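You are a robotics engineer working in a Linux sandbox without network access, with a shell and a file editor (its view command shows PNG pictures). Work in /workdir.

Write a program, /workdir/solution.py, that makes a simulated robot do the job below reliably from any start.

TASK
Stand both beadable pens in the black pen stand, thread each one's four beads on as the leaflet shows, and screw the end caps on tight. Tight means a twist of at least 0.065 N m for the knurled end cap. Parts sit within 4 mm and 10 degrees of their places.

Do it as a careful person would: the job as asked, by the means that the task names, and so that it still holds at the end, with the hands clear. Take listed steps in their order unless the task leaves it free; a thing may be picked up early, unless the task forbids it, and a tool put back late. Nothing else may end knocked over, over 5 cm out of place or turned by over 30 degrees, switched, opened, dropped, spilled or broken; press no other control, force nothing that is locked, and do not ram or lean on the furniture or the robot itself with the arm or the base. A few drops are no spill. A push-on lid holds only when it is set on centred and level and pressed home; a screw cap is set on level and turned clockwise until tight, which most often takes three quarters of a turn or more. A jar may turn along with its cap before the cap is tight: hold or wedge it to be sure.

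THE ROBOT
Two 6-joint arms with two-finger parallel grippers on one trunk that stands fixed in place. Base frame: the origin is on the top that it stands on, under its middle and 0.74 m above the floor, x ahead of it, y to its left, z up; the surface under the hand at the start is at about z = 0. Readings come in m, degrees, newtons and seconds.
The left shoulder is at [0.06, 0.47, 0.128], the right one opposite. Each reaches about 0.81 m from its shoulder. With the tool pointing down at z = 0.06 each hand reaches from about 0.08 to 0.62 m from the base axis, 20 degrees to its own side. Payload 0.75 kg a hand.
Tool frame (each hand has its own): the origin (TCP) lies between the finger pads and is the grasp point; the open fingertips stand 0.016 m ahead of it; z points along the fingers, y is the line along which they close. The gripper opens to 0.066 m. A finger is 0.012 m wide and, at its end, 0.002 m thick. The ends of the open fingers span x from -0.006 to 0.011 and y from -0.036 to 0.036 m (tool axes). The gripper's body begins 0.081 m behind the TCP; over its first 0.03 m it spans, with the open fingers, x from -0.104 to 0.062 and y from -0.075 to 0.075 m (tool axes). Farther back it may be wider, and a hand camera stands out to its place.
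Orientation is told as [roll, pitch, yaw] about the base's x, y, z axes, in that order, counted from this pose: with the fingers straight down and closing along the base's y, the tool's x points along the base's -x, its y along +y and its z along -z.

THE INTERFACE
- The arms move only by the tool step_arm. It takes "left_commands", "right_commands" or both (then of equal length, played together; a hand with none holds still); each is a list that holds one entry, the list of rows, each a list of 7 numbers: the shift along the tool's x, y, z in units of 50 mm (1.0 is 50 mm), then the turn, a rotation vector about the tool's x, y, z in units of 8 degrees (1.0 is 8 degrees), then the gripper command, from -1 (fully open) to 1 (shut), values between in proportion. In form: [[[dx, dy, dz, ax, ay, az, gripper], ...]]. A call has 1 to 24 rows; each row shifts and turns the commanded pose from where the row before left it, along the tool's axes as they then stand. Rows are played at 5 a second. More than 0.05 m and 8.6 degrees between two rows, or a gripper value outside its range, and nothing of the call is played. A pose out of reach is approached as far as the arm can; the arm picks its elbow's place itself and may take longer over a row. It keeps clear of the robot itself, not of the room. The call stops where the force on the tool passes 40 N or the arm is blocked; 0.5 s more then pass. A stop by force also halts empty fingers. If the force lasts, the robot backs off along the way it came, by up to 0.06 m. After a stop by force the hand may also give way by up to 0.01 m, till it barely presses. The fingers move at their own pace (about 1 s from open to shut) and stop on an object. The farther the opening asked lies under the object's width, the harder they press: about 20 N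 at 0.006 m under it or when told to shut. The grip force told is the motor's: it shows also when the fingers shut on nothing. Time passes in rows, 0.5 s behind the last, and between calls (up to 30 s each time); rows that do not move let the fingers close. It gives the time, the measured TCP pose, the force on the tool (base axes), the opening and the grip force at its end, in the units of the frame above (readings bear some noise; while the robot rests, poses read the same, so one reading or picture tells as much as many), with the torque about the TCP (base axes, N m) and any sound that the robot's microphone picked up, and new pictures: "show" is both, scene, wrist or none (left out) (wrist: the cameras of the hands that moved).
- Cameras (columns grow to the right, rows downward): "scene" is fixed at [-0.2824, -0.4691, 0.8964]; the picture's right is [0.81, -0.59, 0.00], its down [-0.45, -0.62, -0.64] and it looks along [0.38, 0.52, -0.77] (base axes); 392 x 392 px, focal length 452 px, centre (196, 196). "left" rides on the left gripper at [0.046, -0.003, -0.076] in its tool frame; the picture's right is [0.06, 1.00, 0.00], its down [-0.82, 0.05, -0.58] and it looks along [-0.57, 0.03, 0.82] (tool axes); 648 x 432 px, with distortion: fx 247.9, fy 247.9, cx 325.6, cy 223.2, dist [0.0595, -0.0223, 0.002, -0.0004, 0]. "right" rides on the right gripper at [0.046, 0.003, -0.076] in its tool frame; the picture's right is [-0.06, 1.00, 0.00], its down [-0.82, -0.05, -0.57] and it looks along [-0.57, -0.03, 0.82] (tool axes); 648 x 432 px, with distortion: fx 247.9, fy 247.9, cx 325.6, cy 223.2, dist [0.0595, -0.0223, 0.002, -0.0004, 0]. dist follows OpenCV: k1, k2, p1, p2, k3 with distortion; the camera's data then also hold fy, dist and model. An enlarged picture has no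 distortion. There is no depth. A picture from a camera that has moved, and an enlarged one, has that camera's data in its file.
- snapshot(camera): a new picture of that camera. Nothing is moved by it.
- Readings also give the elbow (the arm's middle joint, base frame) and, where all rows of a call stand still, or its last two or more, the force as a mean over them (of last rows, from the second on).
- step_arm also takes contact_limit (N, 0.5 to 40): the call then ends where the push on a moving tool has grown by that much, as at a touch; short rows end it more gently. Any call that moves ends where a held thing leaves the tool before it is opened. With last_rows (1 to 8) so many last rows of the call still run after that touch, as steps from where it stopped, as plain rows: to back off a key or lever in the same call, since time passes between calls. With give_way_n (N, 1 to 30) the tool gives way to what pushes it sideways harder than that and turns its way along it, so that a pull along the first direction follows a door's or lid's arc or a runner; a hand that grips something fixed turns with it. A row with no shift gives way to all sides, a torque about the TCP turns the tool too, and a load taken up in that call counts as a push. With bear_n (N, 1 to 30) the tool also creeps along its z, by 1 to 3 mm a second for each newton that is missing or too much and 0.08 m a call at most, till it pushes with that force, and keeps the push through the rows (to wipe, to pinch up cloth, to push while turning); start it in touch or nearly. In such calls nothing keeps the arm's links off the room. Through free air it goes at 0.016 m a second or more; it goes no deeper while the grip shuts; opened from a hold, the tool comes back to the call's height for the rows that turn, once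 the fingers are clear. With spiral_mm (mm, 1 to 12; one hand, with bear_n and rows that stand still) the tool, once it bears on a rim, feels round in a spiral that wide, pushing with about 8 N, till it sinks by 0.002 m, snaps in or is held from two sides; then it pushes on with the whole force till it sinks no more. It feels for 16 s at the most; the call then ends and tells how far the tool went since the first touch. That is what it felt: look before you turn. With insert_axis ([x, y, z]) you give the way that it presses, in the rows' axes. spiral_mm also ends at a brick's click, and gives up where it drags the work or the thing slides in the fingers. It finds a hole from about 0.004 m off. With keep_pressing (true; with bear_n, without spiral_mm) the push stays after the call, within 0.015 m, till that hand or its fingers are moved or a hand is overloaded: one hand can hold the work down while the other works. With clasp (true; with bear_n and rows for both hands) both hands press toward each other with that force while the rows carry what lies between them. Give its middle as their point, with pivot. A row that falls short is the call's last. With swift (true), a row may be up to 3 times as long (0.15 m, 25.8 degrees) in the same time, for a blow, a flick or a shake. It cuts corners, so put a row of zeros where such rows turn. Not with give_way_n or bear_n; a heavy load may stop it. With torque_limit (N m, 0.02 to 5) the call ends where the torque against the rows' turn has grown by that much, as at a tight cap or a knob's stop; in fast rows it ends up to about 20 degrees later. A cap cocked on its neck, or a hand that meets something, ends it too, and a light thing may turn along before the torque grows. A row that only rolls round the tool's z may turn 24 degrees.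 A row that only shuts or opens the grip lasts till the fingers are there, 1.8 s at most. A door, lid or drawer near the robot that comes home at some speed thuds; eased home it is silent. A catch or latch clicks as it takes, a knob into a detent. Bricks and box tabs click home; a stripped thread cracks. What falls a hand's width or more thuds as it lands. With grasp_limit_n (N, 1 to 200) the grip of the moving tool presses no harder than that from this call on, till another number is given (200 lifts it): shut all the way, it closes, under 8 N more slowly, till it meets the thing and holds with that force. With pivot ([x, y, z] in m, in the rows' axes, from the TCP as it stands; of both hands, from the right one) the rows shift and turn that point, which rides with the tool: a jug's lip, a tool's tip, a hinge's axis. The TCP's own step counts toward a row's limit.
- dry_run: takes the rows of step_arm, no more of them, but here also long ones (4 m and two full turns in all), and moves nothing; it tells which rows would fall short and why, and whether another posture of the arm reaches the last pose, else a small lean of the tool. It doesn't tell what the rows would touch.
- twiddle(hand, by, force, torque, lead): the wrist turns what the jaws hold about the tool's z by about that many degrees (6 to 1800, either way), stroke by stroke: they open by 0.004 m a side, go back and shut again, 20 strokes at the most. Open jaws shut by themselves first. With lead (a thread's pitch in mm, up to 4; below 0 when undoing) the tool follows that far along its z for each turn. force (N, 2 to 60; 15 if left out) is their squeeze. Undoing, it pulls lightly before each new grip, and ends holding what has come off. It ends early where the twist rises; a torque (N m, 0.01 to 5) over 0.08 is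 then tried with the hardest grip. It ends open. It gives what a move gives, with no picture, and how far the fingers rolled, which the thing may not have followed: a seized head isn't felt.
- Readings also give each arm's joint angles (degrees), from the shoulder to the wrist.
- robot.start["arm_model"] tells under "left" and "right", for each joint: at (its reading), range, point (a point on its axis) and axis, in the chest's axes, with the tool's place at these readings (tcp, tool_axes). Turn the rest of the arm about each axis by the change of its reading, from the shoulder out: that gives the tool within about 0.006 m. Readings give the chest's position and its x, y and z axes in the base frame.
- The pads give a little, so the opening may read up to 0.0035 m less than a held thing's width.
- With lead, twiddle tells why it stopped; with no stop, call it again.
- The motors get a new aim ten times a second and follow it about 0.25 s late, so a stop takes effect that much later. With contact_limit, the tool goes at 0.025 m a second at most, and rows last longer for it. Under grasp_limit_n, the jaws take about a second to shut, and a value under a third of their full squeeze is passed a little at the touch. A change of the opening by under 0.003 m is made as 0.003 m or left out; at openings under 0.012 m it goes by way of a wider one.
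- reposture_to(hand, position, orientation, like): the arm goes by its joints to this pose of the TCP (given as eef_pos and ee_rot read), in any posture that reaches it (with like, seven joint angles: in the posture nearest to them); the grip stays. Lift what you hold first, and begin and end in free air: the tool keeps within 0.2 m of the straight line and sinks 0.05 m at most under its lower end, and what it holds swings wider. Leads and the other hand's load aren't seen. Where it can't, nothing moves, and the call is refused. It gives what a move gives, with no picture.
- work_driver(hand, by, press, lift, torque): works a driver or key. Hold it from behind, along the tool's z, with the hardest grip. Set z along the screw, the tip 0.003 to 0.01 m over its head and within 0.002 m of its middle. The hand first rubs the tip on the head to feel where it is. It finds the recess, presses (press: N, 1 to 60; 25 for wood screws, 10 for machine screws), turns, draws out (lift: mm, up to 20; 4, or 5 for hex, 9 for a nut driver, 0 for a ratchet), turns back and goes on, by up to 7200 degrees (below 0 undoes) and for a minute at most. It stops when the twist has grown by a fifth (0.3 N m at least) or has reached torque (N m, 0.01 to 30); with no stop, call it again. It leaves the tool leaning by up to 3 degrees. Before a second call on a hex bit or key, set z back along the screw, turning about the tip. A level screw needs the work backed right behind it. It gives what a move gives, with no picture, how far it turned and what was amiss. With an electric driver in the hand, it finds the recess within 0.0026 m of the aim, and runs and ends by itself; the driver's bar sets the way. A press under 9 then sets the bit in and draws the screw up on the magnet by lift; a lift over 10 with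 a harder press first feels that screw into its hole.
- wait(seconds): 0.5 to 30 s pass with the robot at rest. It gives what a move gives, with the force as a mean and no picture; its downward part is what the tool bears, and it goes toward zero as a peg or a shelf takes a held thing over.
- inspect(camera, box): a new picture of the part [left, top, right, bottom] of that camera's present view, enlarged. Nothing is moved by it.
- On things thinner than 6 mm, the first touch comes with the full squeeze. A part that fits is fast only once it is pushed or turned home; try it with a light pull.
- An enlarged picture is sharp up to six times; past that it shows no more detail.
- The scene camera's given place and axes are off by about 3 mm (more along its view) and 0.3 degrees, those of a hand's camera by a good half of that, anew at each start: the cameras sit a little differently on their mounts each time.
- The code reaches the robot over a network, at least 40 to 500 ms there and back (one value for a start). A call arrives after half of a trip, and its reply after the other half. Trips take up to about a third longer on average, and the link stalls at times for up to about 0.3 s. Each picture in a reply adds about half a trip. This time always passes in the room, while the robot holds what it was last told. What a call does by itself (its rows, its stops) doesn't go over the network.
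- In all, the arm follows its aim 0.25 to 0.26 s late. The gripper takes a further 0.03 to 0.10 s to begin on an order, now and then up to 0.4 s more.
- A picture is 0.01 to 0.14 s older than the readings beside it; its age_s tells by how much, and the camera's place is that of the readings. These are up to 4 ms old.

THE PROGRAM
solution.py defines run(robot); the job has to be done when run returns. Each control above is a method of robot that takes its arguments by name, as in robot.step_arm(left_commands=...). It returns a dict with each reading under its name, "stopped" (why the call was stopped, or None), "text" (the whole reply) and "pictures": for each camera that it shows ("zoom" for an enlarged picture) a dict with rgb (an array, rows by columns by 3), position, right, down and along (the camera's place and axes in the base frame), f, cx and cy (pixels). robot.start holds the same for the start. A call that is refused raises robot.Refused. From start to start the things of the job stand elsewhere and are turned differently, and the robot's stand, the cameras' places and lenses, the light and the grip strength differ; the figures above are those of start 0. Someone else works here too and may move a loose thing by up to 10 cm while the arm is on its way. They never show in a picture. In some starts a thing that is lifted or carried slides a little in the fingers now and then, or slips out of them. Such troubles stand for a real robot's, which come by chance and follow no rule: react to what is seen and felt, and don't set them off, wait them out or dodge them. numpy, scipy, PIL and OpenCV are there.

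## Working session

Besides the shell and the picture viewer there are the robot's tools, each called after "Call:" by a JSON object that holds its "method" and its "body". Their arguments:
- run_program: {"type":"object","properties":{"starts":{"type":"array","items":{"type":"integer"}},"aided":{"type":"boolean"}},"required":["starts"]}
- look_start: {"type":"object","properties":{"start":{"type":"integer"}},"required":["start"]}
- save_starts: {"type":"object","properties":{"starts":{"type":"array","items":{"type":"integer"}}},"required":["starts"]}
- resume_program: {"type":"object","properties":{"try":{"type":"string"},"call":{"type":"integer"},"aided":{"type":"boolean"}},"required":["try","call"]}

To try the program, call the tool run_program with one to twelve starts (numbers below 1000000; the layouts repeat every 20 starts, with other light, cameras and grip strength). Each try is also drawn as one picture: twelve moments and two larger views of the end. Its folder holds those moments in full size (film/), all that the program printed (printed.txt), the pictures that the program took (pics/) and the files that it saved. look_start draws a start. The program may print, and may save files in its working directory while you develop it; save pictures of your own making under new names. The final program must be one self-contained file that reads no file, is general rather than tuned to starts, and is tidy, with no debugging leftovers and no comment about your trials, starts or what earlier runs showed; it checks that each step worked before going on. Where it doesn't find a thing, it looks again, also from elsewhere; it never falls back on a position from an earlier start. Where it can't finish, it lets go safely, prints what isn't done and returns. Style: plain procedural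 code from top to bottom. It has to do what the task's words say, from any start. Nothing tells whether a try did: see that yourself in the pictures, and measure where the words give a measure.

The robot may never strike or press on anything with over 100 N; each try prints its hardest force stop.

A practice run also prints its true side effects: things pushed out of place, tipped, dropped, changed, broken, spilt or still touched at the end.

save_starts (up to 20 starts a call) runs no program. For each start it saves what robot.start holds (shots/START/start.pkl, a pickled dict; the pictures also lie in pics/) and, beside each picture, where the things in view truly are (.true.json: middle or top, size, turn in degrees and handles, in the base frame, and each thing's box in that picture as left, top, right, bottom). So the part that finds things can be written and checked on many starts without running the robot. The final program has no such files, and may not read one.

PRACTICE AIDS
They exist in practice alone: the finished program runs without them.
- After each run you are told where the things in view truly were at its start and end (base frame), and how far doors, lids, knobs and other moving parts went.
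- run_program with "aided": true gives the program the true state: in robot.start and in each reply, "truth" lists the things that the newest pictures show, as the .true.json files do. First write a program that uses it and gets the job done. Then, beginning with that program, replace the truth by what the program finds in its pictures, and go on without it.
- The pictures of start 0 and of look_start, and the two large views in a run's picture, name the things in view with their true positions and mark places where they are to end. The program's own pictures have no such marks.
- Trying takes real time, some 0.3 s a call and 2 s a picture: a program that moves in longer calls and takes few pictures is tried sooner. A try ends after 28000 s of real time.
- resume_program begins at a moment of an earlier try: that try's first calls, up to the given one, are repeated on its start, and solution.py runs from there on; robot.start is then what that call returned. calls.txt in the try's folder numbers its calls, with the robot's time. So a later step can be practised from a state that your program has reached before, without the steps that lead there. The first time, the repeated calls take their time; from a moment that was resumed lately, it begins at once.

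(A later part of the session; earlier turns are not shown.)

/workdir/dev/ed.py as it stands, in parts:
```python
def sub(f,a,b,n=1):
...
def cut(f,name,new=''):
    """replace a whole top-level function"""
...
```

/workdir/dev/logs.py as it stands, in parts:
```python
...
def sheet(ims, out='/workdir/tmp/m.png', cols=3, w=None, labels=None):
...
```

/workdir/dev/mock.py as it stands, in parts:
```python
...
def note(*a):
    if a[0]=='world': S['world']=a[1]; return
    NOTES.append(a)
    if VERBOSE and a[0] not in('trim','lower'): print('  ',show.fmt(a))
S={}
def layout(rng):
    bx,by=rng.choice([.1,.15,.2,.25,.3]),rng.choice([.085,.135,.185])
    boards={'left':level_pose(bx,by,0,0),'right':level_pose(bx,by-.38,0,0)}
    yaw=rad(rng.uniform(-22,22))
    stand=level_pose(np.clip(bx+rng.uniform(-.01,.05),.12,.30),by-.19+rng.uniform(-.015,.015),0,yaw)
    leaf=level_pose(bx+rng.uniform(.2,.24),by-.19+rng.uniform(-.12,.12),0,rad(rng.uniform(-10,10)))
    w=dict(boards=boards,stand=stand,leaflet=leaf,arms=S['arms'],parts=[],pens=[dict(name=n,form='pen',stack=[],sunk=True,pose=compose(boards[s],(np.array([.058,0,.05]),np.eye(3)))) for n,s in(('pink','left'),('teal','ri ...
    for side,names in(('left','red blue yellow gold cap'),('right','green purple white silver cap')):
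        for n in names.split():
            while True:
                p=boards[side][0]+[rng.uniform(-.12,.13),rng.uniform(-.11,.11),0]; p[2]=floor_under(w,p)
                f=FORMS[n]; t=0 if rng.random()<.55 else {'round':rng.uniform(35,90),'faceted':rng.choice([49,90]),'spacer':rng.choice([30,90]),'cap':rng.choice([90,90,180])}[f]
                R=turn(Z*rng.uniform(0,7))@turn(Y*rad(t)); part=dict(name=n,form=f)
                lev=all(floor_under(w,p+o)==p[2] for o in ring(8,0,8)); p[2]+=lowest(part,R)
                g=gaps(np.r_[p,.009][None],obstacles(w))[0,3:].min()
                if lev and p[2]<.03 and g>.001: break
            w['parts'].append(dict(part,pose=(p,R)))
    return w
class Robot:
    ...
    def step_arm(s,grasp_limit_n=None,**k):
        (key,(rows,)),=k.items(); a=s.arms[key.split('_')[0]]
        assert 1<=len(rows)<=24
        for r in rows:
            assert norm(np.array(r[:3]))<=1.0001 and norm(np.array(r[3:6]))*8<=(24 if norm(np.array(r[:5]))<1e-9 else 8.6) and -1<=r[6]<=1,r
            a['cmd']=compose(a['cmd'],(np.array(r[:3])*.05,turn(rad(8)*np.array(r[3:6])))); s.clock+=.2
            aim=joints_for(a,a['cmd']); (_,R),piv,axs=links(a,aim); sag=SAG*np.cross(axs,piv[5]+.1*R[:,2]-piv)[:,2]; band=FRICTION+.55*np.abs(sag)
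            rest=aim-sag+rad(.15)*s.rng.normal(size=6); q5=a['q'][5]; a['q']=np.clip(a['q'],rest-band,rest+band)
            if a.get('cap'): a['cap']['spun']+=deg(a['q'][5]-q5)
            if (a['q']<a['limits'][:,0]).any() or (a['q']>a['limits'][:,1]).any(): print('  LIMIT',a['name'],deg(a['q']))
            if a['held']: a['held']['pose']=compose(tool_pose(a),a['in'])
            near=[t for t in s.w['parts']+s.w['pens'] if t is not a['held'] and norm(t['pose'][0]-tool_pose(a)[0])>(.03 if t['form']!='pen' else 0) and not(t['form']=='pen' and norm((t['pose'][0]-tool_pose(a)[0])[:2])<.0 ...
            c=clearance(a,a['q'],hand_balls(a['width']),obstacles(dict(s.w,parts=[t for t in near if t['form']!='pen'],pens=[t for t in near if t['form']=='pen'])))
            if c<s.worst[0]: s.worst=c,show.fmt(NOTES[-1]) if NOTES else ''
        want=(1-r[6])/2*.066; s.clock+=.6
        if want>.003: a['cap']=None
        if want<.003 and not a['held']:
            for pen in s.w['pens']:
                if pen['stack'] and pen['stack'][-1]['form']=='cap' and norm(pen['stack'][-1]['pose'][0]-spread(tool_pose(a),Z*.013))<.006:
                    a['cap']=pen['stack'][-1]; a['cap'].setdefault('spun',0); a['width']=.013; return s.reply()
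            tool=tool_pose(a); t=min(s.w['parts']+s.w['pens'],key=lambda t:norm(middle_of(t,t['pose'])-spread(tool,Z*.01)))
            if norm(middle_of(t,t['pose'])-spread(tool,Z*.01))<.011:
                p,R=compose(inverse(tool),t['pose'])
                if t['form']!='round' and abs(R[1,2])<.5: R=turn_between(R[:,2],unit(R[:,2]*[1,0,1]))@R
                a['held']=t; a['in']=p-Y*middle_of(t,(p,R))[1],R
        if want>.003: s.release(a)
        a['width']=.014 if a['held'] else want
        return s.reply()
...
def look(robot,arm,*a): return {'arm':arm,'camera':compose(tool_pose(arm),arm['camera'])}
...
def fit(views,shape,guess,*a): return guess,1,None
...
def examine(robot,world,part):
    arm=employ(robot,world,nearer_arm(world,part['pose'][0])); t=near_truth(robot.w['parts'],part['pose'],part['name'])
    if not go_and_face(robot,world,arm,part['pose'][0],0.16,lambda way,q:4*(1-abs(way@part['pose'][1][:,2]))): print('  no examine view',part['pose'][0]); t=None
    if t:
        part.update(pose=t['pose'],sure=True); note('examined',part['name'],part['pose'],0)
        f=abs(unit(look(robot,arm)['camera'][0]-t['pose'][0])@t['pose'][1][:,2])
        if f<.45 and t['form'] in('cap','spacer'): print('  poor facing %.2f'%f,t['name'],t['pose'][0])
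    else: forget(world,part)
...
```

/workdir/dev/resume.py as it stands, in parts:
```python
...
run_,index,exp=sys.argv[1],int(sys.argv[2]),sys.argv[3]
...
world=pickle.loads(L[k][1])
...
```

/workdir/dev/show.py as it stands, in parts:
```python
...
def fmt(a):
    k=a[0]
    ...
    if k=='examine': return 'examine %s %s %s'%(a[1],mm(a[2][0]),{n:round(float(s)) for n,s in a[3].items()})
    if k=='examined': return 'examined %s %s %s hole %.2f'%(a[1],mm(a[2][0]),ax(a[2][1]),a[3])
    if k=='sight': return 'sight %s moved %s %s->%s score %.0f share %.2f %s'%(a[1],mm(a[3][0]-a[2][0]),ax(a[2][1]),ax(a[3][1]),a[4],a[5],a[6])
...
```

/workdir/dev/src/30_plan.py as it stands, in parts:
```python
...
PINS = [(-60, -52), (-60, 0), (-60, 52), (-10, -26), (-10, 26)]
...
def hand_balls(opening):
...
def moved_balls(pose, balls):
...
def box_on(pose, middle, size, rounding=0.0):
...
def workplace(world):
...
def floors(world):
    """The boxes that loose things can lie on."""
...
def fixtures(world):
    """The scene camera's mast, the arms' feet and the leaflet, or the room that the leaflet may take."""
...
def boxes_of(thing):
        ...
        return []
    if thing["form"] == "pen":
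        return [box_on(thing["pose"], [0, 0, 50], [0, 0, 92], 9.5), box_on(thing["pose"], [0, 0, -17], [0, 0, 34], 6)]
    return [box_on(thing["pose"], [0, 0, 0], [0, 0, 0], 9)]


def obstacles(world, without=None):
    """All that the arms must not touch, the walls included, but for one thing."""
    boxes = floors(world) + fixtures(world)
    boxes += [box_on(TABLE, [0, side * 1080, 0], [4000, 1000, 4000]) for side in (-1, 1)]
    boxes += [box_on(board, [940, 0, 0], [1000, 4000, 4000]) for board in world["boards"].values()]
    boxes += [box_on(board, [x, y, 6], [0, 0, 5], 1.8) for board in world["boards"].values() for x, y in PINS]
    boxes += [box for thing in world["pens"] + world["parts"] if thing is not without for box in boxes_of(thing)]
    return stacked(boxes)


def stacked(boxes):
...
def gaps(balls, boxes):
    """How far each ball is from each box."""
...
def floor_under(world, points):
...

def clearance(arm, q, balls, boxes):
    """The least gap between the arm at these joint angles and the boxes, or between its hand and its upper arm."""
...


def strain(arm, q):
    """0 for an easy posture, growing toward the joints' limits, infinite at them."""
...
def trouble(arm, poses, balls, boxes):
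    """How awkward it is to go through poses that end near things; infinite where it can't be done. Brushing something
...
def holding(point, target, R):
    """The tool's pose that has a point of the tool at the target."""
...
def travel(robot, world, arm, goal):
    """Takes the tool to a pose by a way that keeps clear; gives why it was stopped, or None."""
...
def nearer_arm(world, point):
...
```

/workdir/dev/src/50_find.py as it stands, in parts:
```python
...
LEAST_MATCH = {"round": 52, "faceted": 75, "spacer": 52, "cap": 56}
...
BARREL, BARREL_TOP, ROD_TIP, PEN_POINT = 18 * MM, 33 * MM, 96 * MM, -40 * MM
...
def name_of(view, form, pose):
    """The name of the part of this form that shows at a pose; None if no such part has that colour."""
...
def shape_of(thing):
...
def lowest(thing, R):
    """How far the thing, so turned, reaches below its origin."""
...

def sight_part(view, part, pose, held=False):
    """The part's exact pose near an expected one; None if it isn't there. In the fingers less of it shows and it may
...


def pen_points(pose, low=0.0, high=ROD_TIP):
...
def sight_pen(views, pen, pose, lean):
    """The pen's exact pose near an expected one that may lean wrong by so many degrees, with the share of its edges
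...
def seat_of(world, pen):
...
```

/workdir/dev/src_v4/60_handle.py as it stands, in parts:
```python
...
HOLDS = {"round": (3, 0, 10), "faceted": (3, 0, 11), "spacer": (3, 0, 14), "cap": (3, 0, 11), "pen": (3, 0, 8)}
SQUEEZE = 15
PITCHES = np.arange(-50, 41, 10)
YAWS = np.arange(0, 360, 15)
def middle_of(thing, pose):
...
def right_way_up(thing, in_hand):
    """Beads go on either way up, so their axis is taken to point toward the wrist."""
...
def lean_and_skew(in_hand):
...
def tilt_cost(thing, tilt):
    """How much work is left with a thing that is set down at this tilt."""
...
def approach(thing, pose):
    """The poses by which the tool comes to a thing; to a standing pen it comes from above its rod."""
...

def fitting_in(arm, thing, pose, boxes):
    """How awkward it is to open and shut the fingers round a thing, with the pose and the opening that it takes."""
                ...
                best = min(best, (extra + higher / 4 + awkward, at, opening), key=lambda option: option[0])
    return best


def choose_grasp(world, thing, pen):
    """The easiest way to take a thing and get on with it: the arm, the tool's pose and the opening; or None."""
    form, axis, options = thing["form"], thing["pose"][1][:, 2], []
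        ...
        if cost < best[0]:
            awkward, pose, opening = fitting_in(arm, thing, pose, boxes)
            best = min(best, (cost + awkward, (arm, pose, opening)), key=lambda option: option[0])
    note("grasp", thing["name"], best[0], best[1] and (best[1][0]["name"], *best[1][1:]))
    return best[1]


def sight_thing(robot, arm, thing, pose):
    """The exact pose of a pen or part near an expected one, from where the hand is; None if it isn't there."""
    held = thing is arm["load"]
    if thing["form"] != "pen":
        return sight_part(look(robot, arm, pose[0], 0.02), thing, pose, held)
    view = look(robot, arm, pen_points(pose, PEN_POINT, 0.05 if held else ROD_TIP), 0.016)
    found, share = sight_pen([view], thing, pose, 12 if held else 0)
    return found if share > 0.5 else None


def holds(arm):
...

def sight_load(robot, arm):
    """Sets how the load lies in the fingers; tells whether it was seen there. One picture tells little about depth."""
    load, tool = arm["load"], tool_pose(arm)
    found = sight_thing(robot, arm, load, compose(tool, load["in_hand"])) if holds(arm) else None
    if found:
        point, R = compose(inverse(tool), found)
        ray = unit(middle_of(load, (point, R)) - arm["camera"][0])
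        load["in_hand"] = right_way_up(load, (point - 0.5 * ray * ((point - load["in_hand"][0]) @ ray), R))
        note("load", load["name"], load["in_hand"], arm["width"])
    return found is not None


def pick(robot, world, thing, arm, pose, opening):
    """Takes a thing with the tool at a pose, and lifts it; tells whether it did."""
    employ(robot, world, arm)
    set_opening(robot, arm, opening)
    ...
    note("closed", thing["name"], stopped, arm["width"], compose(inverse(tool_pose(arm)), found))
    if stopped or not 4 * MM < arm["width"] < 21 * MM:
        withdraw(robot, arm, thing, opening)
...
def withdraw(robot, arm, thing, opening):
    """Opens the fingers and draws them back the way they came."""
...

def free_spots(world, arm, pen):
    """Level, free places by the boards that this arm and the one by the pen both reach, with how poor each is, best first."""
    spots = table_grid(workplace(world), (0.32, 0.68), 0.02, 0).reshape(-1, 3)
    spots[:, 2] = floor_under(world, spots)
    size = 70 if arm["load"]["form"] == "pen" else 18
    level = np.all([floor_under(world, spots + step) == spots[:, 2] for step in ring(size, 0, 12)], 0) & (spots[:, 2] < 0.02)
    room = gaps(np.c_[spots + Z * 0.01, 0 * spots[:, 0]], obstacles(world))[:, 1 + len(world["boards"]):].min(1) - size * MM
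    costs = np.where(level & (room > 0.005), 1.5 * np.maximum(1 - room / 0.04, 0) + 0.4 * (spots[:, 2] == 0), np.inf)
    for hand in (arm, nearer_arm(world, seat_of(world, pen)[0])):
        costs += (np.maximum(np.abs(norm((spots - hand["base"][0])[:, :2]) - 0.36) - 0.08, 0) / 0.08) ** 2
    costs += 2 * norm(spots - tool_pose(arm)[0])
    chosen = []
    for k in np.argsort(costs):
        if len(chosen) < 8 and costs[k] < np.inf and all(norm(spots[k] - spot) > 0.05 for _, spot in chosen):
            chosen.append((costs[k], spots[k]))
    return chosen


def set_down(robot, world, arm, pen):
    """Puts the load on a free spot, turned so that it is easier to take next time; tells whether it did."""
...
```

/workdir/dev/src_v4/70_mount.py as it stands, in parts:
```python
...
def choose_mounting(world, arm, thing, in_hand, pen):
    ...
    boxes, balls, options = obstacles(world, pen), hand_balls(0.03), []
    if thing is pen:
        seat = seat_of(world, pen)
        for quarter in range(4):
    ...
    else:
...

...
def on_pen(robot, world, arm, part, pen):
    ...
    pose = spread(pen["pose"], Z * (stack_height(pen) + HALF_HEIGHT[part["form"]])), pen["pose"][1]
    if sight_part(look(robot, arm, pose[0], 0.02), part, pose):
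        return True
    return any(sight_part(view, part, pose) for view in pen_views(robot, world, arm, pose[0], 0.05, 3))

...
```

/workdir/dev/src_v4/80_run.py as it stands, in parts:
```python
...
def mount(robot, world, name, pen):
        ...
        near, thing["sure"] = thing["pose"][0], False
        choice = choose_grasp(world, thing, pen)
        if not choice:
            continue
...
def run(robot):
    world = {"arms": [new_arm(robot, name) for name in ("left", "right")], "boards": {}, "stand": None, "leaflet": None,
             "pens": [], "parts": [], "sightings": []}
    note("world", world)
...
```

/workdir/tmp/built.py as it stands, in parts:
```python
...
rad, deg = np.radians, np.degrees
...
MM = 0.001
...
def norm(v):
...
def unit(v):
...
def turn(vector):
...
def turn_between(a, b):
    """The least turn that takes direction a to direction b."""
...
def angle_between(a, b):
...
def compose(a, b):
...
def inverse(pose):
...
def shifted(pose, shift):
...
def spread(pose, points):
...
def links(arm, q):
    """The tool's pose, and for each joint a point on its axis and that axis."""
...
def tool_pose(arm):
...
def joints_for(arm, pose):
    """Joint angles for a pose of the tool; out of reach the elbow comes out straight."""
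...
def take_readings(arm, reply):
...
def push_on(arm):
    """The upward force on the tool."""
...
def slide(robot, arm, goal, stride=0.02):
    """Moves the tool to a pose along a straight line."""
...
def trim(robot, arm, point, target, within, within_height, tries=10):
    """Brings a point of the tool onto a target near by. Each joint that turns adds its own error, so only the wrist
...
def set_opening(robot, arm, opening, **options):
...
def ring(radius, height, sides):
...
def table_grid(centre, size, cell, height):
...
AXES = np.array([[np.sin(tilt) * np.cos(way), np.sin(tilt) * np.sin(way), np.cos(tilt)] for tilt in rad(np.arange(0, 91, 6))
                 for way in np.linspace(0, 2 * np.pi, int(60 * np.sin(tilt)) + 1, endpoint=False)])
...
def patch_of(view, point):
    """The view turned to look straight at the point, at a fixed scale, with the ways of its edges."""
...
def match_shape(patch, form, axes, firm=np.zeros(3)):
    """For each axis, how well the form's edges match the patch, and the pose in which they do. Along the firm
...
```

```bash
cd /workdir/dev; cat > /tmp/e3.py <<'EOF'
from ed import *
cut('50_find.py','sight_part','''
def sight_part(view, part, pose, least=0.9):
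    """The part's exact pose near an expected one; None if it isn't there. In the fingers it may have turned, but it
    stays between them, and other colours show through its hole. A cap's mirroring side tells little about its axis."""
    axis, is_cap, held = pose[1][:, 2], part["form"] == "cap", part is view["arm"]["load"]
    axes = AXES[AXES[:, 2] > np.cos(rad(25 if held else 1))] @ turn_between(Z, axis).T
    scores, poses = match_shape(patch_of(view, pose[0]), part["form"], axes, view["tool"][1][:, 1] * held)
    guess = poses[(scores - (0.8 if is_cap else 0.1) * angle_between(axes, axis)).argmax()]
    found, share, _ = fit([view], shape_of(part), guess, [2 * MM] * 3 + [rad(3.5 if held and not is_cap else 1)] * 3, 0.8 * MM)
    note("sight", part["name"], pose, found, scores.max(), share, name_of(view, part["form"], found))
    there = scores.max() / LEAST_MATCH[part["form"]] + share > least
    return found if there and (held or name_of(view, part["form"], found) == part["name"]) else None
''')
cut('60_handle.py','sight_thing','''
def sight_thing(robot, arm, thing, pose):
    """The exact pose of a pen or part near an expected one, from where the hand is; None if it isn't there."""
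    if thing["form"] != "pen":
        return sight_part(look(robot, arm, pose[0], 0.02), thing, pose)
    held = thing is arm["load"]
    view = look(robot, arm, pen_points(pose, PEN_POINT, 0.05 if held else ROD_TIP), 0.016)
    found, share = sight_pen([view], thing, pose, 12 if held else 0)
    return found if share > 0.5 else None
''')
cut('60_handle.py','sight_load','''
def sight_load(robot, arm):
    """Sets how the load lies in the fingers; tells whether it was seen there. One picture tells little about depth
    and about small turns of a part, so these count by half."""
    load, tool = arm["load"], tool_pose(arm)
    found = sight_thing(robot, arm, load, compose(tool, load["in_hand"])) if holds(arm) else None
    if found:
        point, R = right_way_up(load, compose(inverse(tool), found))
        ray, before = unit(middle_of(load, (point, R)) - arm["camera"][0]), load["in_hand"][1][:, 2]
        if load["form"] != "pen" and angle_between(R[:, 2], before) < 10:
            R = turn_between(R[:, 2], unit(R[:, 2] + before)) @ R
        load["in_hand"] = point - 0.5 * ray * ((point - load["in_hand"][0]) @ ray), R
        note("load", load["name"], load["in_hand"], arm["width"])
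    return found is not None
''')
sub('70_mount.py','''    if sight_part(look(robot, arm, pose[0], 0.02), part, pose):
        return True
    return any(sight_part(view, part, pose) for''','''    if sight_part(look(robot, arm, pose[0], 0.02), part, pose, 1.3):
        return True
    return any(sight_part(view, part, pose, 1.3) for''')
sub('70_mount.py','    if thing is pen:\n        seat = seat_of','    if thing["form"] == "pen":\n        seat = seat_of')
# pins
sub('30_plan.py','''def obstacles(world, without=None):''','''def pins(world):
    return [box_on(board, [x, y, 6], [0, 0, 11], 1.8) for board in world["boards"].values() for x, y in PINS]


def obstacles(world, without=None):''')
sub('30_plan.py','    boxes = floors(world) + fixtures(world)\n','    boxes = floors(world) + fixtures(world) + pins(world)\n')
sub('30_plan.py','''    boxes += [box_on(board, [x, y, 6], [0, 0, 5], 1.8) for board in world["boards"].values() for x, y in PINS]\n''','')
cut('60_handle.py','fitting_in','''
def fitting_in(world, arm, thing, pose, boxes):
    """How awkward it is to open and shut the fingers round a thing, with the pose and the opening that it takes.
    A finger that catches one of a board's pins would drag the board along."""
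    best = np.inf, pose, None
    for extra, opening in ((0, 0.032), (0.6, 0.025)):
        balls = np.unique(np.vstack([hand_balls(width) for width in (opening, 0.022, WIDTHS[thing["form"]][1])]), axis=0)
        for higher in (0, 1.5, 3.5):
            at = shifted(pose, Z * higher * MM)
            cost = extra + higher / 4 + 4 * max(1 - gaps(moved_balls(at, balls), stacked(pins(world))).min() / 0.005, 0) ** 2
            if cost < best[0]:
                cost += trouble(arm, [shifted(at, Z * 0.04), *approach(thing, at)], balls, boxes)
                best = min(best, (cost, at, opening), key=lambda option: option[0])
    return best
''')
sub('60_handle.py','SQUEEZE = 15\n','''WIDTHS = {"round": (0.012, 0.0183), "faceted": (0.011, 0.0185), "spacer": (0.004, 0.0154), "cap": (0.01, 0.015), "pen": (0.008, 0.0125)}
SQUEEZE = 15
''')
sub('60_handle.py','''    """The easiest way to take a thing and get on with it: the arm, the tool's pose and the opening; or None."""''','''    """The easiest way to take a thing and get on with it: how awkward it is, and the arm, the tool's pose and the opening."""''')
sub('60_handle.py','awkward, pose, opening = fitting_in(arm, thing, pose, boxes)','awkward, pose, opening = fitting_in(world, arm, thing, pose, boxes)')
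sub('60_handle.py','''    note("grasp", thing["name"], best[0], best[1] and (best[1][0]["name"], *best[1][1:]))
    return best[1]''','''    return best''')
sub('80_run.py','''        choice = choose_grasp(world, thing, pen)
''','''        cost, choice = choose_grasp(world, thing, pen)
        note("grasp", thing["name"], cost, choice and (choice[0]["name"], *choice[1:]))
''')
sub('60_handle.py','if stopped or not 4 * MM < arm["width"] < 21 * MM:','if stopped or not WIDTHS[thing["form"]][0] < arm["width"] < WIDTHS[thing["form"]][1]:')
cut('60_handle.py','free_spots','''
def free_spots(world, arm, pen):
    """Level, free places by the boards that this arm and the one by the pen both reach, with how poor each is, best first."""
    spots = table_grid(workplace(world), (0.32, 0.68), 0.02, 0).reshape(-1, 3)
    spots[:, 2] = floor_under(world, spots)
    size = 70 if arm["load"]["form"] == "pen" else 18
    level = np.all([floor_under(world, spots + step) == spots[:, 2] for step in ring(size, 0, 12)], 0) & (spots[:, 2] < 0.02)
    boxes, balls = obstacles(world), np.c_[spots + Z * 0.01, 0 * spots[:, 0]]
    room = gaps(balls, boxes)[:, 1 + len(world["boards"]):].min(1) - size * MM
    costs = np.where(level & (room > 0.005), 1.5 * np.maximum(1 - room / 0.04, 0) + 0.4 * (spots[:, 2] == 0), np.inf)
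    costs += 20 * np.maximum(0.1 - gaps(balls, stacked(fixtures(world))).min(1), 0) + 2 * norm(spots - tool_pose(arm)[0])
    for hand in (arm, nearer_arm(world, seat_of(world, pen)[0])):
        costs += (np.maximum(np.abs(norm((spots - hand["base"][0])[:, :2]) - 0.39) - 0.11, 0) / 0.06) ** 2
    chosen = []
    for k in np.argsort(costs):
        if len(chosen) < 8 and costs[k] < np.inf and all(norm(spots[k] - spot) > 0.05 for _, spot in chosen):
            chosen.append((costs[k] + 2 * sum(norm(spots[k] - other) < 0.04 for other in arm["load"]["places"]), spots[k]))
    return chosen
''')
cut('60_handle.py','set_down','''
def placing_on(world, arm, spot, pen):
    """The best way to put the load on a spot: how awkward it is, the tool's pose and the opening."""
    thing, options = arm["load"], []
    in_hand, outward = thing["in_hand"], unit((spot - nearer_arm(world, seat_of(world, pen)[0])["base"][0]) * [1, 1, 0])
    for R in (tool_turn(yaw, pitch) for yaw in YAWS for pitch in [*PITCHES, np.clip(lean_and_skew(in_hand)[0], -50, 40)]):
        turned = R @ in_hand[1]
        cost = tilt_cost(thing, angle_between(turned[:, 2], Z)) + 2 * abs(turned[:, 2] @ outward) + 0.5 * (1 + R[2, 2])
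        target = (spot + Z * (lowest(thing, turned) + 0.8 * MM)) - (middle_of(thing, (0, turned)) * [1, 1, 0])
        options.append((cost, holding(in_hand[0], target, R)))
    best, boxes = (np.inf, None, None), obstacles(world)
    for cost, pose in sorted(options, key=lambda option: option[0]):
        if cost < best[0] and cost + strain(arm, joints_for(arm, pose)) < best[0]:
            awkward, pose, opening = fitting_in(world, arm, thing, pose, boxes)
            best = min(best, (cost + awkward, pose, opening), key=lambda option: option[0])
    return best


def set_down(robot, world, arm, pen):
    """Puts the load on a free spot, where and as it is easiest to take next time; tells whether it did."""
    thing, options = arm["load"], []
    for poor, spot in free_spots(world, arm, pen):
        awkward, pose, opening = placing_on(world, arm, spot, pen)
        if pose:
            onward = choose_grasp(world, {**thing, "pose": compose(pose, thing["in_hand"])}, pen)[0]
            options.append((poor + awkward + min(onward, 20), pose, opening))
    for cost, pose, opening in sorted(options, key=lambda option: option[0])[:3]:
        note("set down", thing["name"], (cost, (pose, opening)))
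        if holds(arm) and not travel(robot, world, arm, shifted(pose, Z * 0.03)) and holds(arm):
            hold = thing["in_hand"][0]
            slide(robot, arm, shifted(pose, Z * 0.01))
            trim(robot, arm, hold, spread(pose, hold), 3 * MM, 1.2 * MM)
            thing["pose"] = compose(tool_pose(arm), thing["in_hand"])
            thing["places"].append(thing["pose"][0])
            withdraw(robot, arm, thing, opening)
            return True
    return False
''')
EOF
python3 - <<'EOF'
import sys; sys.path.insert(0,'/workdir/dev')
exec(open('/tmp/e3.py').read())
EOF
sed -i "s/if k=='examined': return 'examined %s %s %s hole %.2f'/if k=='way': return '   way %.0f %s'%(a[1]*1000,a[2] and len(a[2]))\n    if k=='examined': return 'examined %s %s %s hole %.2f'/" show.py
sed -i "s/a\[0\] not in('trim','lower')/a[0] not in('trim','lower','way')/; s/a\['width'\]=.014 if a\['held'\] else want/a['width']={'pen':.011,'round':.0165,'faceted':.0165,'spacer':.0135,'cap':.013}[a['held']['form']] if a['held'] else want/; s/if f<.45 and/if f<.25 and/" mock.py
sh build.sh; export OPENBLAS_NUM_THREADS=1; (timeout 550 python3 mock.py 0 8 > /tmp/m1.txt 2>&1 & timeout 550 python3 mock.py 8 16 > /tmp/m2.txt 2>&1; wait); cat /tmp/m1.txt /tmp/m2.txt
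```

```text
unused [] lines 1857
seed 0 [0.3  0.14 0.  ] Both pens are beaded and their caps are tight.
   t 620 calls 487 cpu 14 picks 13 staged ['green'] spun [1135, 1143] worst -0.4    trim (0.1 1.6 -11.8) F0.0
seed 1 [0.2  0.14 0.  ] Both pens are beaded and their caps are tight.
   t 648 calls 514 cpu 17 picks 13 staged ['cap'] spun [1143, 1127] worst -0.5    trim (-5.1 1.9 -10.6) F0.0
seed 2 [0.3  0.09 0.  ] Both pens are beaded and their caps are tight.
   t 636 calls 494 cpu 14 picks 13 staged ['green'] spun [1143, 1152] worst -2.9    trim (0.2 0.6 3.2) F0.0
seed 3 [0.3  0.09 0.  ] Both pens are beaded and their caps are tight.
   t 663 calls 504 cpu 17 picks 13 staged ['cap'] spun [1136, 1151] worst -2.5    way 3 4
seed 4 [0.25 0.18 0.  ] Both pens are beaded and their caps are tight.
   t 624 calls 482 cpu 10 picks 12 staged [] spun [1151, 1143] worst -1.1    trim (0.9 0.5 1.2) F0.0
seed 5 [0.25 0.18 0.  ] Both pens are beaded and their caps are tight.
   t 629 calls 487 cpu 11 picks 13 staged ['cap'] spun [1151, 1143] worst -0.3    trim (-2.7 -0.9 -11.8) F0.0
seed 6 [0.2  0.14 0.  ] Both pens are beaded and their caps are tight.
   t 704 calls 551 cpu 30 picks 15 staged ['purple', 'cap', 'cap'] spun [1151, 1127] worst -1.1    trim (-0.9 -0.9 1.8) F0.0
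seed 7 [0.3  0.14 0.  ] Both pens are beaded and their caps are tight.
   t 666 calls 521 cpu 24 picks 14 staged ['purple', 'cap'] spun [1135, 1127] worst -1.0    trim (7.0 -0.7 -8.8) F0.0
seed 8 [0.25 0.09 0.  ] Both pens are beaded and their caps are tight.
   t 664 calls 492 cpu 17 picks 13 staged ['yellow'] spun [1135, 1135] worst -0.4    trim (0.0 -0.2 0.1) F0.0
seed 9 [0.2  0.18 0.  ] Both pens are beaded and their caps are tight.
   t 668 calls 514 cpu 33 picks 13 staged ['blue'] spun [1127, 1143] worst -1.6    trim (0.3 0.4 3.4) F0.0
seed 10 [0.25 0.18 0.  ] Both pens are beaded and their caps are tight.
   t 630 calls 487 cpu 22 picks 13 staged ['purple'] spun [1127, 1143] worst -0.5    trim (0.9 0.3 -0.3) F0.0
seed 11 [0.1  0.09 0.  ] Both pens are beaded and their caps are tight.
   t 718 calls 536 cpu 43 picks 14 staged ['silver', 'cap'] spun [1135, 1143] worst -2.0    trim (0.0 0.1 -0.0) F0.0
seed 12 [0.25 0.09 0.  ] Both pens are beaded and their caps are tight.
   t 726 calls 547 cpu 30 picks 15 staged ['blue', 'white', 'cap'] spun [1143, 1143] worst -0.2    trim (2.6 -0.1 -12.9) F0.0
seed 13 [0.3  0.18 0.  ] Both pens are beaded and their caps are tight.
   t 707 calls 536 cpu 34 picks 15 staged ['blue', 'purple', 'cap'] spun [1135, 1135] worst -1.9    trim (-0.3 -0.1 -1.0) F0.0
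seed 14 [0.1  0.18 0.  ] Both pens are beaded and their caps are tight.
   t 652 calls 502 cpu 19 picks 13 staged ['gold'] spun [1143, 1151] worst -0.7    trim (1.9 1.6 -3.6) F0.0
seed 15 [0.3  0.18 0.  ] Both pens are beaded and their caps are tight.
   t 615 calls 482 cpu 11 picks 13 staged ['cap'] spun [1135, 1151] worst -0.6    trim (1.8 2.7 -14.2) F0.0
```

```bash
cd /workdir/dev; cat exp_pin.py; cat resume.py; python3 show.py 027_start10 385 412 | head -40; cat ../runs/030_start10/printed.txt | head -60
```

```text
def _say(tag, arm):
    r = arm['reply']; n = arm['name']; p, R = tool_pose(arm)
    T = [(t['name'][:3], *[int(v) for v in np.array(t['centre']) * 1000], t.get('yaw'), t.get('tilt')) for t in r.get('truth') or [] if 'yellow' in t['name'] or ('board' in t['name'] and t['centre'][1] > -0.1)]
    print(tag, np.round(p * 1000, 1), r[n + '_force'], r[n + '_moment'], 'w %.1f' % (arm['width'] * 1000), (r['stopped'] or '')[:50], *T)

def resumed(robot, world, last):
    arm = world['arms'][1]
    look(robot, arm)
    set_opening(robot, arm, 0.0, grasp_limit_n=200); _say('shut', arm)
    p, R = tool_pose(arm)
    away = np.array([0.45, -0.89, 0])
    hold = np.array([3, 0, 11]) * MM
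    at = spread((p, R), hold)
    for a, down, out in [(0, 8, 0), (0, 16, 0)] + [(a, 16, 6) for a in (20, -20, 20, -20, 20, -20, 0)] + [(0, 0, 4), (0, -12, 4)]:
        slide(robot, arm, holding(hold, at - Z * down * MM + away * out * MM, turn(Z * rad(a)) @ R)); _say('%d %d %d' % (a, down, out), arm)
    look(robot, arm, spread(tool_pose(arm), hold), 0.03)
"""resume.py RUN INDEX EXP: builds a solution.py that goes on after log entry INDEX (from the last snapshot, arms brought up to date) with EXP's resumed(robot, world, last_note)"""
from lib import *
import sys, base64, zlib, glob, re
run_,index,exp=sys.argv[1],int(sys.argv[2]),sys.argv[3]
L=load(run_)
k=max(i for i,e in enumerate(L) if e[0]=='state' and i<=index)
world=pickle.loads(L[k][1])
for e in L[k:index+1]:
    if e[2] and 'left_eef_pos' in e[2]:
        for arm in world['arms']:
            rows=e[1].get(arm['name']+'_commands')
            if rows:
                take_readings(arm,e[2]); pose=pose_at(arm['drawn'],arm['aim'])
                for r in rows[0]: pose=compose(pose,(np.array(r[:3])*0.05,turn(rad(8*np.array(r[3:6])))))
                arm['aim']=arm['q'] if e[2]['stopped'] else joints_for(arm['drawn'],pose); arm['grip']=r[6]
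total=sum(1 for l in open('/workdir/runs/'+run_+'/calls.txt') if re.match(r'\d+ ',l))
calls=total-sum(1 for e in L[index+1:] if e[2])
start=dict(L[0][2]); start.pop('truth',None)
blob=base64.b64encode(zlib.compress(pickle.dumps((pickle.dumps(world),start,L[k+1][1])))).decode()
src=''.join(open(f).read() for f in sorted(glob.glob('src/*.py')))
src+='\n\n'+open(exp).read()+'''

def run(robot):
    import base64, zlib, pickle
    state, start, last = pickle.loads(zlib.decompress(base64.b64decode("%s")))
    for c in start["pictures"].values(): c["rgb"] = np.zeros((432, 648, 3), np.uint8)
    robot.start = start
    _LOG[0] = ("start", {}, _strip(start), 0.0)
    world = pickle.loads(state)
    note("world", world)
    note("step", "resumed")
    resumed(robot, world, last)
'''%blob+open('harness.py').read()
open('../solution.py','w').write(src)
print('resume try',run_,'call',calls,L[k+1][1][:3],[e[2]['clock'] for e in L[:index+1] if e[2] and 'clock' in e[2]][-1])
385 c220 t317 step yellow teal
389 c223 t325 examine yellow (190.7 102.8 13.0) {'cap': -4, 'faceted': 29, 'spacer': -1}
390 c223 t325 examined yellow (192.1 103.4 13.7) t3/az-160 hole 0.27
391 c223 t325 grasp yellow cost 0.63 right (188.1 100.6 24.0) yaw-145 p10 open 32
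398 c229 t341 sight yellow moved (-1.7 1.4 1.6) t3/az-160->t3/az-158 score 105 share 0.85 yellow
400 c230 t342    trim (0.3 0.8 1.0) F1.0
401 c230 t342    trim (2.0 2.0 -10.8) F1.0
403 c231 t343    trim (0.4 0.1 -0.5) F0.3
405 c232 t345 closed yellow False w16.5 (2.1 -0.0 10.0) lean7 skew-0
408 c234 t347 sight yellow moved (0.2 2.1 0.2) t2/az-168->t2/az67 score 93 share 0.88 yellow
409 c234 t347 load yellow (3.3 -1.6 10.3) lean11 skew0 w16.2
411 c234 t347 mount yellow right yaw60 p11 holds True
412 t352 STOP step_arm stopped in row 20 (right hand): the held thing left the tool; the commanded pose is now the measured one
cpu 164 pictures 311
shut [187.3 103.1  24.5] [-0.5, 1.1, 4.2] [-0.03, -0.02, 0.01] w 16.2  ('yel', 193, 105, 13, -161.0, 3) ('bea', 202, 137, 25, -93.0, 0)
0 8 0 [187.7 104.9  24.3] [-1.5, -3.4, 9.2] [-0.04, 0.02, 0.09] w 16.2  ('yel', 193, 107, 13, -162.0, 3) ('bea', 202, 139, 25, -94.0, 0)
0 16 0 [188.1 106.6  23.5] [-1.3, -3.6, 17.1] [-0.08, -0.04, 0.09] w 16.2  ('yel', 194, 109, 13, -162.0, 3) ('bea', 203, 141, 25, -94.0, 0)
20 16 6 [189.6 103.6  23.5] [-0.6, 6.0, 5.0] [0.02, -0.01, -0.1] w 15.9  ('yel', 194, 108, 13, -148.0, 2) ('bea', 202, 139, 25, -93.0, 0)
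-20 16 6 [187.1 104.4  23.5] [-2.1, -6.0, 11.6] [-0.02, -0.01, 0.1] w 15.9  ('yel', 193, 105, 13, 176.0, 3) ('bea', 207, 136, 25, -96.0, 0)
20 16 6 [192.8 102.4  23.3] [1.4, 5.5, 5.2] [0.03, -0.04, -0.06] w 15.9  ('yel', 197, 107, 13, -150.0, 1) ('bea', 207, 137, 25, -96.0, 0)
-20 16 6 [189.2 103.7  23.1] [-0.6, -6.0, 10.5] [0.0, -0.03, 0.19] w 15.9  ('yel', 195, 104, 13, 175.0, 3) ('bea', 210, 135, 25, -99.0, 0)
20 16 6 [194.3 102.3  23.2] [1.9, 6.6, 6.4] [0.01, -0.07, 0.08] w 15.9  ('yel', 199, 106, 13, -149.0, 1) ('bea', 209, 136, 25, -98.0, 0)
-20 16 6 [190.4 103.1  23.3] [0.1, -4.5, 10.7] [-0.18, 0.12, 0.12] w 16.5  ('yel', 196, 104, 13, 173.0, 3) ('bea', 212, 133, 25, -102.0, 0)
0 16 6 [192.4 103.6  23.4] [1.8, 4.9, 6.4] [-0.03, -0.08, 0.03] w 15.9  ('yel', 197, 105, 13, -170.0, 1) ('bea', 211, 135, 25, -101.0, 0)
0 0 4 [190.1  99.   23.5] [0.4, -3.8, 0.5] [0.06, -0.16, -0.03] w 15.9  ('yel', 195, 101, 13, -170.0, 2) ('bea', 208, 130, 25, -102.0, 0)
0 -12 4 [187.4  98.2  34. ] [-0.1, -0.8, -2.9] [-0.05, 0.05, 0.02] w 15.9  ('yel', 192, 100, 24, -169.0, 2) ('bea', 206, 130, 34, -102.0, 2)
```

```bash
cd /workdir/dev; cat > /tmp/e4.py <<'EOF'
from ed import *
cut('30_plan.py','clearance','''
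def arm_balls(arm, q, balls):
    """The hand's balls and, after them, six on the arm, at these joint angles; and six on the upper arm alone."""
    pose, (_, shoulder, elbow, wrist, _, _), _ = links(arm, q)
    limbs = np.c_[np.vstack([np.linspace(wrist, elbow, 6)[1:], [0.75 * elbow + 0.25 * shoulder]]), np.full(6, 0.045)]
    return np.vstack([moved_balls(pose, balls), limbs]), np.vstack([np.linspace(shoulder, elbow, 5), [shoulder - Z * 0.07]])


def clearance(arm, q, balls, boxes):
    """The least gap between the arm at these joint angles and the boxes, or between its hand and its upper arm."""
    whole, upper_arm = arm_balls(arm, q, balls)
    return min(gaps(whole, boxes).min(), (norm(whole[:-6, :3] - upper_arm[:, None]) - whole[:-6, 3]).min() - 0.09)
''')
sub('30_plan.py','boxes = floors(world) + fixtures(world) + pins(world)\n','boxes = floors(world) + fixtures(world) + pins(world) + world["busy"]\n')
sub('80_run.py','"pens": [], "parts": [], "sightings": []}','"pens": [], "parts": [], "sightings": [], "busy": []}')
EOF
python3 - <<'EOF'
import sys; sys.path.insert(0,'/workdir/dev')
exec(open('/tmp/e4.py').read())
EOF
sed -i 's/    world = pickle.loads(state)/    world = pickle.loads(state); world.setdefault("busy", [])/' resume.py
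sed -i "s/w=dict(boards=boards,stand=stand,/w=dict(busy=[],boards=boards,stand=stand,/" mock.py
cat > exp_pin2.py <<'EOF'
def _say(tag, arm):
    r = arm['reply']; n = arm['name']; p, R = tool_pose(arm)
    T = [(t['name'][:3], *[int(v) for v in np.array(t['centre']) * 1000], t.get('yaw'), t.get('tilt')) for t in r.get('truth') or [] if 'yellow' in t['name'] or ('board' in t['name'] and t['centre'][1] > -0.1)]
    print(tag, np.round(p * 1000, 1), r[n + '_force'], r[n + '_moment'], 'w %.1f' % (arm['width'] * 1000), 'L', r['left_force'], (r['stopped'] or '')[:50], *T)

TIPS = np.array([3, 0, 16]) * MM

def pressing_pose(world, arm, board, point):
    """The pose in which the shut fingers press on a board's mat, well inside its edges and near a point; or None."""
    boxes, balls = obstacles(world), hand_balls(0)
    spots = spread(board, table_grid([0.005, 0.005], (0.13, 0.11), 0.01, 6 * MM).reshape(-1, 3))
    for spot in sorted(spots[norm(spots - point) > 0.04], key=lambda spot: norm(spot - point)):
        away = deg(np.arctan2(*(spot - point)[1::-1]))
        for yaw, pitch in [(away + side, pitch) for pitch in (30, 45) for side in (0, -30, 30)] + [(away + 180, -45)]:
            pose = holding(TIPS, spot, tool_turn(yaw, -pitch))
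            q = joints_for(arm, shifted(pose, Z * 0.012))
            if strain(arm, q) < 1 and clearance(arm, q, balls, boxes) > 8 * MM:
                return pose
    return None

def resumed(robot, world, last):
    helper, arm = world['arms']
    look(robot, arm)
    set_opening(robot, arm, 0.0, grasp_limit_n=200); _say('shut', arm)
    start = tool_pose(arm)
    board = world['boards']['left']
    pin = min((box[0] for box in pins(world)), key=lambda pin: norm(pin - spread(start, Z * 0.011)))
    pivot = spread(inverse(start), pin)
    twisted = [holding(pivot, pin, turn(Z * rad(a)) @ start[1]) for a in (-22, 22)]
    world['busy'] = [(ball[:3], np.eye(3), np.zeros(3), ball[3]) for pose in twisted for ball in arm_balls(arm, joints_for(arm, pose), hand_balls(arm['width']))[0]]
    pose = pressing_pose(world, helper, board, pin)
    print(pin, pose)
    set_opening(robot, helper, 0.0)
    print(travel(robot, world, helper, shifted(pose, Z * 0.025)))
    for depth in (-5, 5, 12, 20, 28):
        slide(robot, helper, shifted(pose, -Z * depth * MM)); _say('press %d' % depth, helper)
        if push_on(helper) > 16: break
    robot.snapshot(camera='scene')
    for k in range(30):
        slide(robot, arm, shifted(twisted[k % 2], Z * 0.016)); 
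        if k % 3 == 0: arm['reply']['truth'] = robot.inspect(camera='right', box=[100, 100, 500, 400]).get('truth')
        _say('stroke %d' % k, arm)
        if tool_pose(arm)[0][2] > start[0][2] + 0.011: break
    look(robot, arm, spread(tool_pose(arm), Z * 0.011), 0.03)
    robot.snapshot(camera='scene')
EOF
python3 resume.py 027_start10 405 exp_pin2.py; python3 - <<'EOF'
from lib import *
import lib
exec(open('exp_pin2.py').read())
L=load('027_start10'); world=pickle.loads(L[384][1]); world['busy']=[]
helper,arm=world['arms']; take_readings(arm,L[404][2]); take_readings(helper,L[404][2])
start=tool_pose(arm); board=world['boards']['left']
pin = min((box[0] for box in pins(world)), key=lambda pin: norm(pin - spread(start, Z * 0.011)))
pivot = spread(inverse(start), pin)
twisted = [holding(pivot, pin, turn(Z * rad(a)) @ start[1]) for a in (-22, 22)]
print([strain(arm,joints_for(arm,p)) for p in twisted],deg(arm['q']))
world['busy'] = [(ball[:3], np.eye(3), np.zeros(3), ball[3]) for pose in twisted for ball in arm_balls(arm, joints_for(arm, pose), hand_balls(arm['width']))[0]]
import time; t=time.process_time(); pose=pressing_pose(world,helper,board,pin); print(pin*1000,pose and (spread(pose,TIPS)*1000,pose[1][:,2]),time.process_time()-t, tool_turn(0,-30)[:,2])
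EOF
```

```text
resume try 027_start10 call 232 ('step', 'yellow', 'teal') 345.1
[0.08872657768468839, 0.09812863126758611] [  79.36   48.63   52.46   -6.49   72.03 -133.64]
[188.17 107.92   6.  ] None 0.83183169 [ 0.5   0.   -0.87]
```

```bash
cd /workdir/dev; python3 - <<'EOF'
s=open('exp_pin2.py').read()
a=s.index('        away = deg'); b=s.index('            q = joints_for(arm, shifted(pose, Z * 0.012))')
s=s[:a]+'''        toward = deg(np.arctan2(*(point - spot)[1::-1]))
        for pitch, side, roll in np.ndindex(2, 3, 4):
            pose = holding(TIPS, spot, tool_turn(toward + 30 * side - 30, -35 - 15 * pitch) @ turn(Z * roll * np.pi / 2))
'''+s[b:]
open('exp_pin2.py','w').write(s)
EOF
python3 resume.py 027_start10 405 exp_pin2.py; cat > /tmp/t.py <<'EOF'
import sys; sys.path.insert(0,'/workdir/dev')
from lib import *
import lib
exec(open('exp_pin2.py').read())
L=load('027_start10'); world=pickle.loads(L[384][1]); world['busy']=[]
helper,arm=world['arms']; take_readings(arm,L[404][2]); take_readings(helper,L[404][2])
start=tool_pose(arm); board=world['boards']['left']
pin = min((box[0] for box in pins(world)), key=lambda pin: norm(pin - spread(start, Z * 0.011)))
pivot = spread(inverse(start), pin)
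twisted = [holding(pivot, pin, turn(Z * rad(a)) @ start[1]) for a in (-22, 22)]
world['busy'] = [(ball[:3], np.eye(3), np.zeros(3), ball[3]) for pose in twisted for ball in arm_balls(arm, joints_for(arm, pose), hand_balls(arm['width']))[0]]
import time; t=time.process_time(); pose=pressing_pose(world,helper,board,pin); print(pin*1000,pose and (spread(pose,TIPS)*1000,pose[1][:,2],deg(joints_for(helper,pose))),time.process_time()-t)
EOF
python3 /tmp/t.py
```

```text
resume try 027_start10 call 232 ('step', 'yellow', 'teal') 345.1
[188.17 107.92   6.  ] (array([208.12, 143.95,   6.  ]), array([-0.37, -0.67, -0.64]), array([-38.35,  14.53, 133.81, -75.12,  50.87, 140.49])) 0.17374258999999997
```

Call:
{"method": "resume_program", "body": {"try": "027_start10", "call": 232, "aided": true}}

```text
start 10: the program ran to its end; ended at 372 s after 16 calls; force stops 0; side effects: pen left board is still touched; picture: runs/031_start10/film.png
truly, at the start (base frame, m): black pen stand middle [0.246, -0.069, 0.024], turned 112.0 degrees; pink beadable pen middle [0.258, 0.135, 0.078], turned -90.0 degrees; purple round bead middle [0.303, -0.279, 0.008], turned 24.0 degrees; white faceted bead middle [0.127, -0.218, 0.013], turned 93.0 degrees; red round bead middle [0.234, 0.094, 0.014], turned 177.0 degrees; teal beadable pen middle [0.258, -0.245, 0.078], turned -90.0 degrees; blue round bead middle [0.173, 0.045, 0.008], turned -6.0 degrees; yellow faceted bead middle [0.193, 0.103, 0.013], turned -158.0 degrees; silver spacer bead middle [0.138, -0.277, 0.01], turned 1.0 degrees; green round bead middle [0.221, -0.187, 0.014], turned 179.0 degrees; knurled end cap middle [0.289, 0.122, 0.013], turned -172.0 degrees; knurled end cap middle [0.122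, -0.337, 0.007], turned 179.0 degrees; pink t-shirt middle [0.462, -0.511, 0.026], its own corners (two of the hem, then the upper outer ends) [[0.48, -0.518, 0.001], [0.446, -0.46, 0.001], [0.424, -0.424, 0.005], [0.529, -0.584, 0.001]], the middle of its top edge [0.461, -0.396, 0.001], 24% lying open; bead board middle [0.2, -0.245, 0.025], turned -90.0 degrees; beaded pens leaflet middle [0.443, -0.163, 0.133], turned -90.0 degrees; folded teal t-shirt middle [0.397, 0.828, 0.031], turned -90.0 degrees
truly, at the end (base frame, m): black pen stand middle [0.246, -0.069, 0.024], turned 112.0 degrees; pink beadable pen middle [0.231, -0.032, 0.076], turned -159.0 degrees; purple round bead middle [0.231, -0.032, 0.089], turned -82.0 degrees; gold spacer bead middle [0.297, 0.046, 0.004], turned -73.0 degrees; white faceted bead middle [0.126, -0.218, 0.013], turned 93.0 degrees; red round bead middle [0.195, 0.146, 0.014], turned 170.0 degrees; teal beadable pen middle [0.261, -0.106, 0.076], turned -69.0 degrees; blue round bead middle [0.261, -0.105, 0.089], turned -52.0 degrees; yellow faceted bead middle [0.193, 0.101, 0.015], turned -167.0 degrees; silver spacer bead middle [0.137, -0.277, 0.01], turned 1.0 degrees; green round bead middle [0.22, -0.187, 0.014], turned 179.0 degrees; knurled end cap middle [0.303, 0.115, 0.007], turned -102.0 degrees; knurled end cap middle [0.122, -0.337, 0.007], turned 179.0 degrees; bead board middle [0.203, 0.131, 0.025], turned -92.0 degrees; bead board middle [0.199, -0.245, 0.025], turned -90.0 degrees; beaded pens leaflet middle [0.443, -0.163, 0.133], turned -90.0 degrees
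shut [187.3 103.1  24.5] [-0.5, 1.1, 4.2] [-0.03, -0.02, 0.01] w 16.2 L [0.5, -0.4, -0.2]  ('yel', 193, 105, 13, -161.0, 3) ('bea', 202, 137, 25, -93.0, 0)
[0.19 0.11 0.01] (array([0.21, 0.15, 0.02]), array([[ 0.31,  0.87, -0.37],
       [ 0.56, -0.48, -0.67],
       [-0.77,  0.  , -0.64]]))
None
press -5 [213.4 153.1  23.9] [1.3, 0.7, 0.5] [0.01, 0.02, -0.03] w 0.0 L [1.3, 0.7, 0.5]  ('yel', 193, 106, 13, -161.0, 3) ('bea', 202, 137, 25, -93.0, 0)
press 5 [214.3 148.9  22.5] [-0.6, 1.0, 15.9] [-0.08, 0.0, 0.01] w 0.0 L [-0.6, 1.0, 15.9]  ('yel', 193, 106, 13, -161.0, 3) ('bea', 202, 137, 25, -93.0, 0)
press 12 [214.1 146.6  22.5] [-3.3, 4.0, 26.0] [-0.15, -0.16, 0.13] w 0.0 L [-3.3, 4.0, 26.0]  ('yel', 193, 106, 13, -161.0, 3) ('bea', 202, 137, 25, -93.0, 0)
stroke 0 [183.2 101.8  27.4] [0.7, -2.8, -10.3] [-0.02, -0.27, 0.14] w 16.5 L [-2.8, -0.6, 23.3]  ('yel', 190, 102, 13, 172.0, 4) ('bea', 202, 134, 25, -93.0, 0)
stroke 1 [190.8 100.5  30.7] [1.6, 5.5, -3.4] [-0.08, 0.02, -0.05] w 15.9 L [-3.4, 1.7, 23.6]  ('yel', 194, 103, 13, -148.0, 3) ('bea', 203, 134, 25, -93.0, 0)
stroke 2 [187.1 102.9  41.7] [0.1, -2.7, -0.2] [0.0, 0.0, 0.03] w 0.0 L [-0.4, 0.1, 2.1] stopped in row 6 (right hand): the held thing left ('yel', 193, 101, 14, -168.0, 20) ('bea', 203, 131, 25, -92.0, 0)
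```

```bash
cd /workdir/dev; ls ../runs/031_start10/pics; python3 - <<'EOF'
from logs import *
fs=sorted(glob.glob('/workdir/runs/031_start10/pics/*.png'))
ims=[cv2.imread(f)[...,::-1] for f in fs[-6:]]
sheet(ims,cols=3,w=430,labels=[f[-14:] for f in fs[-6:]])
EOF
```

```text
273_zoom.json
273_zoom.png
283_scene.json
283_scene.png
285_zoom.json
285_zoom.png
288_zoom.json
288_zoom.png
289_scene.json
289_scene.png
```

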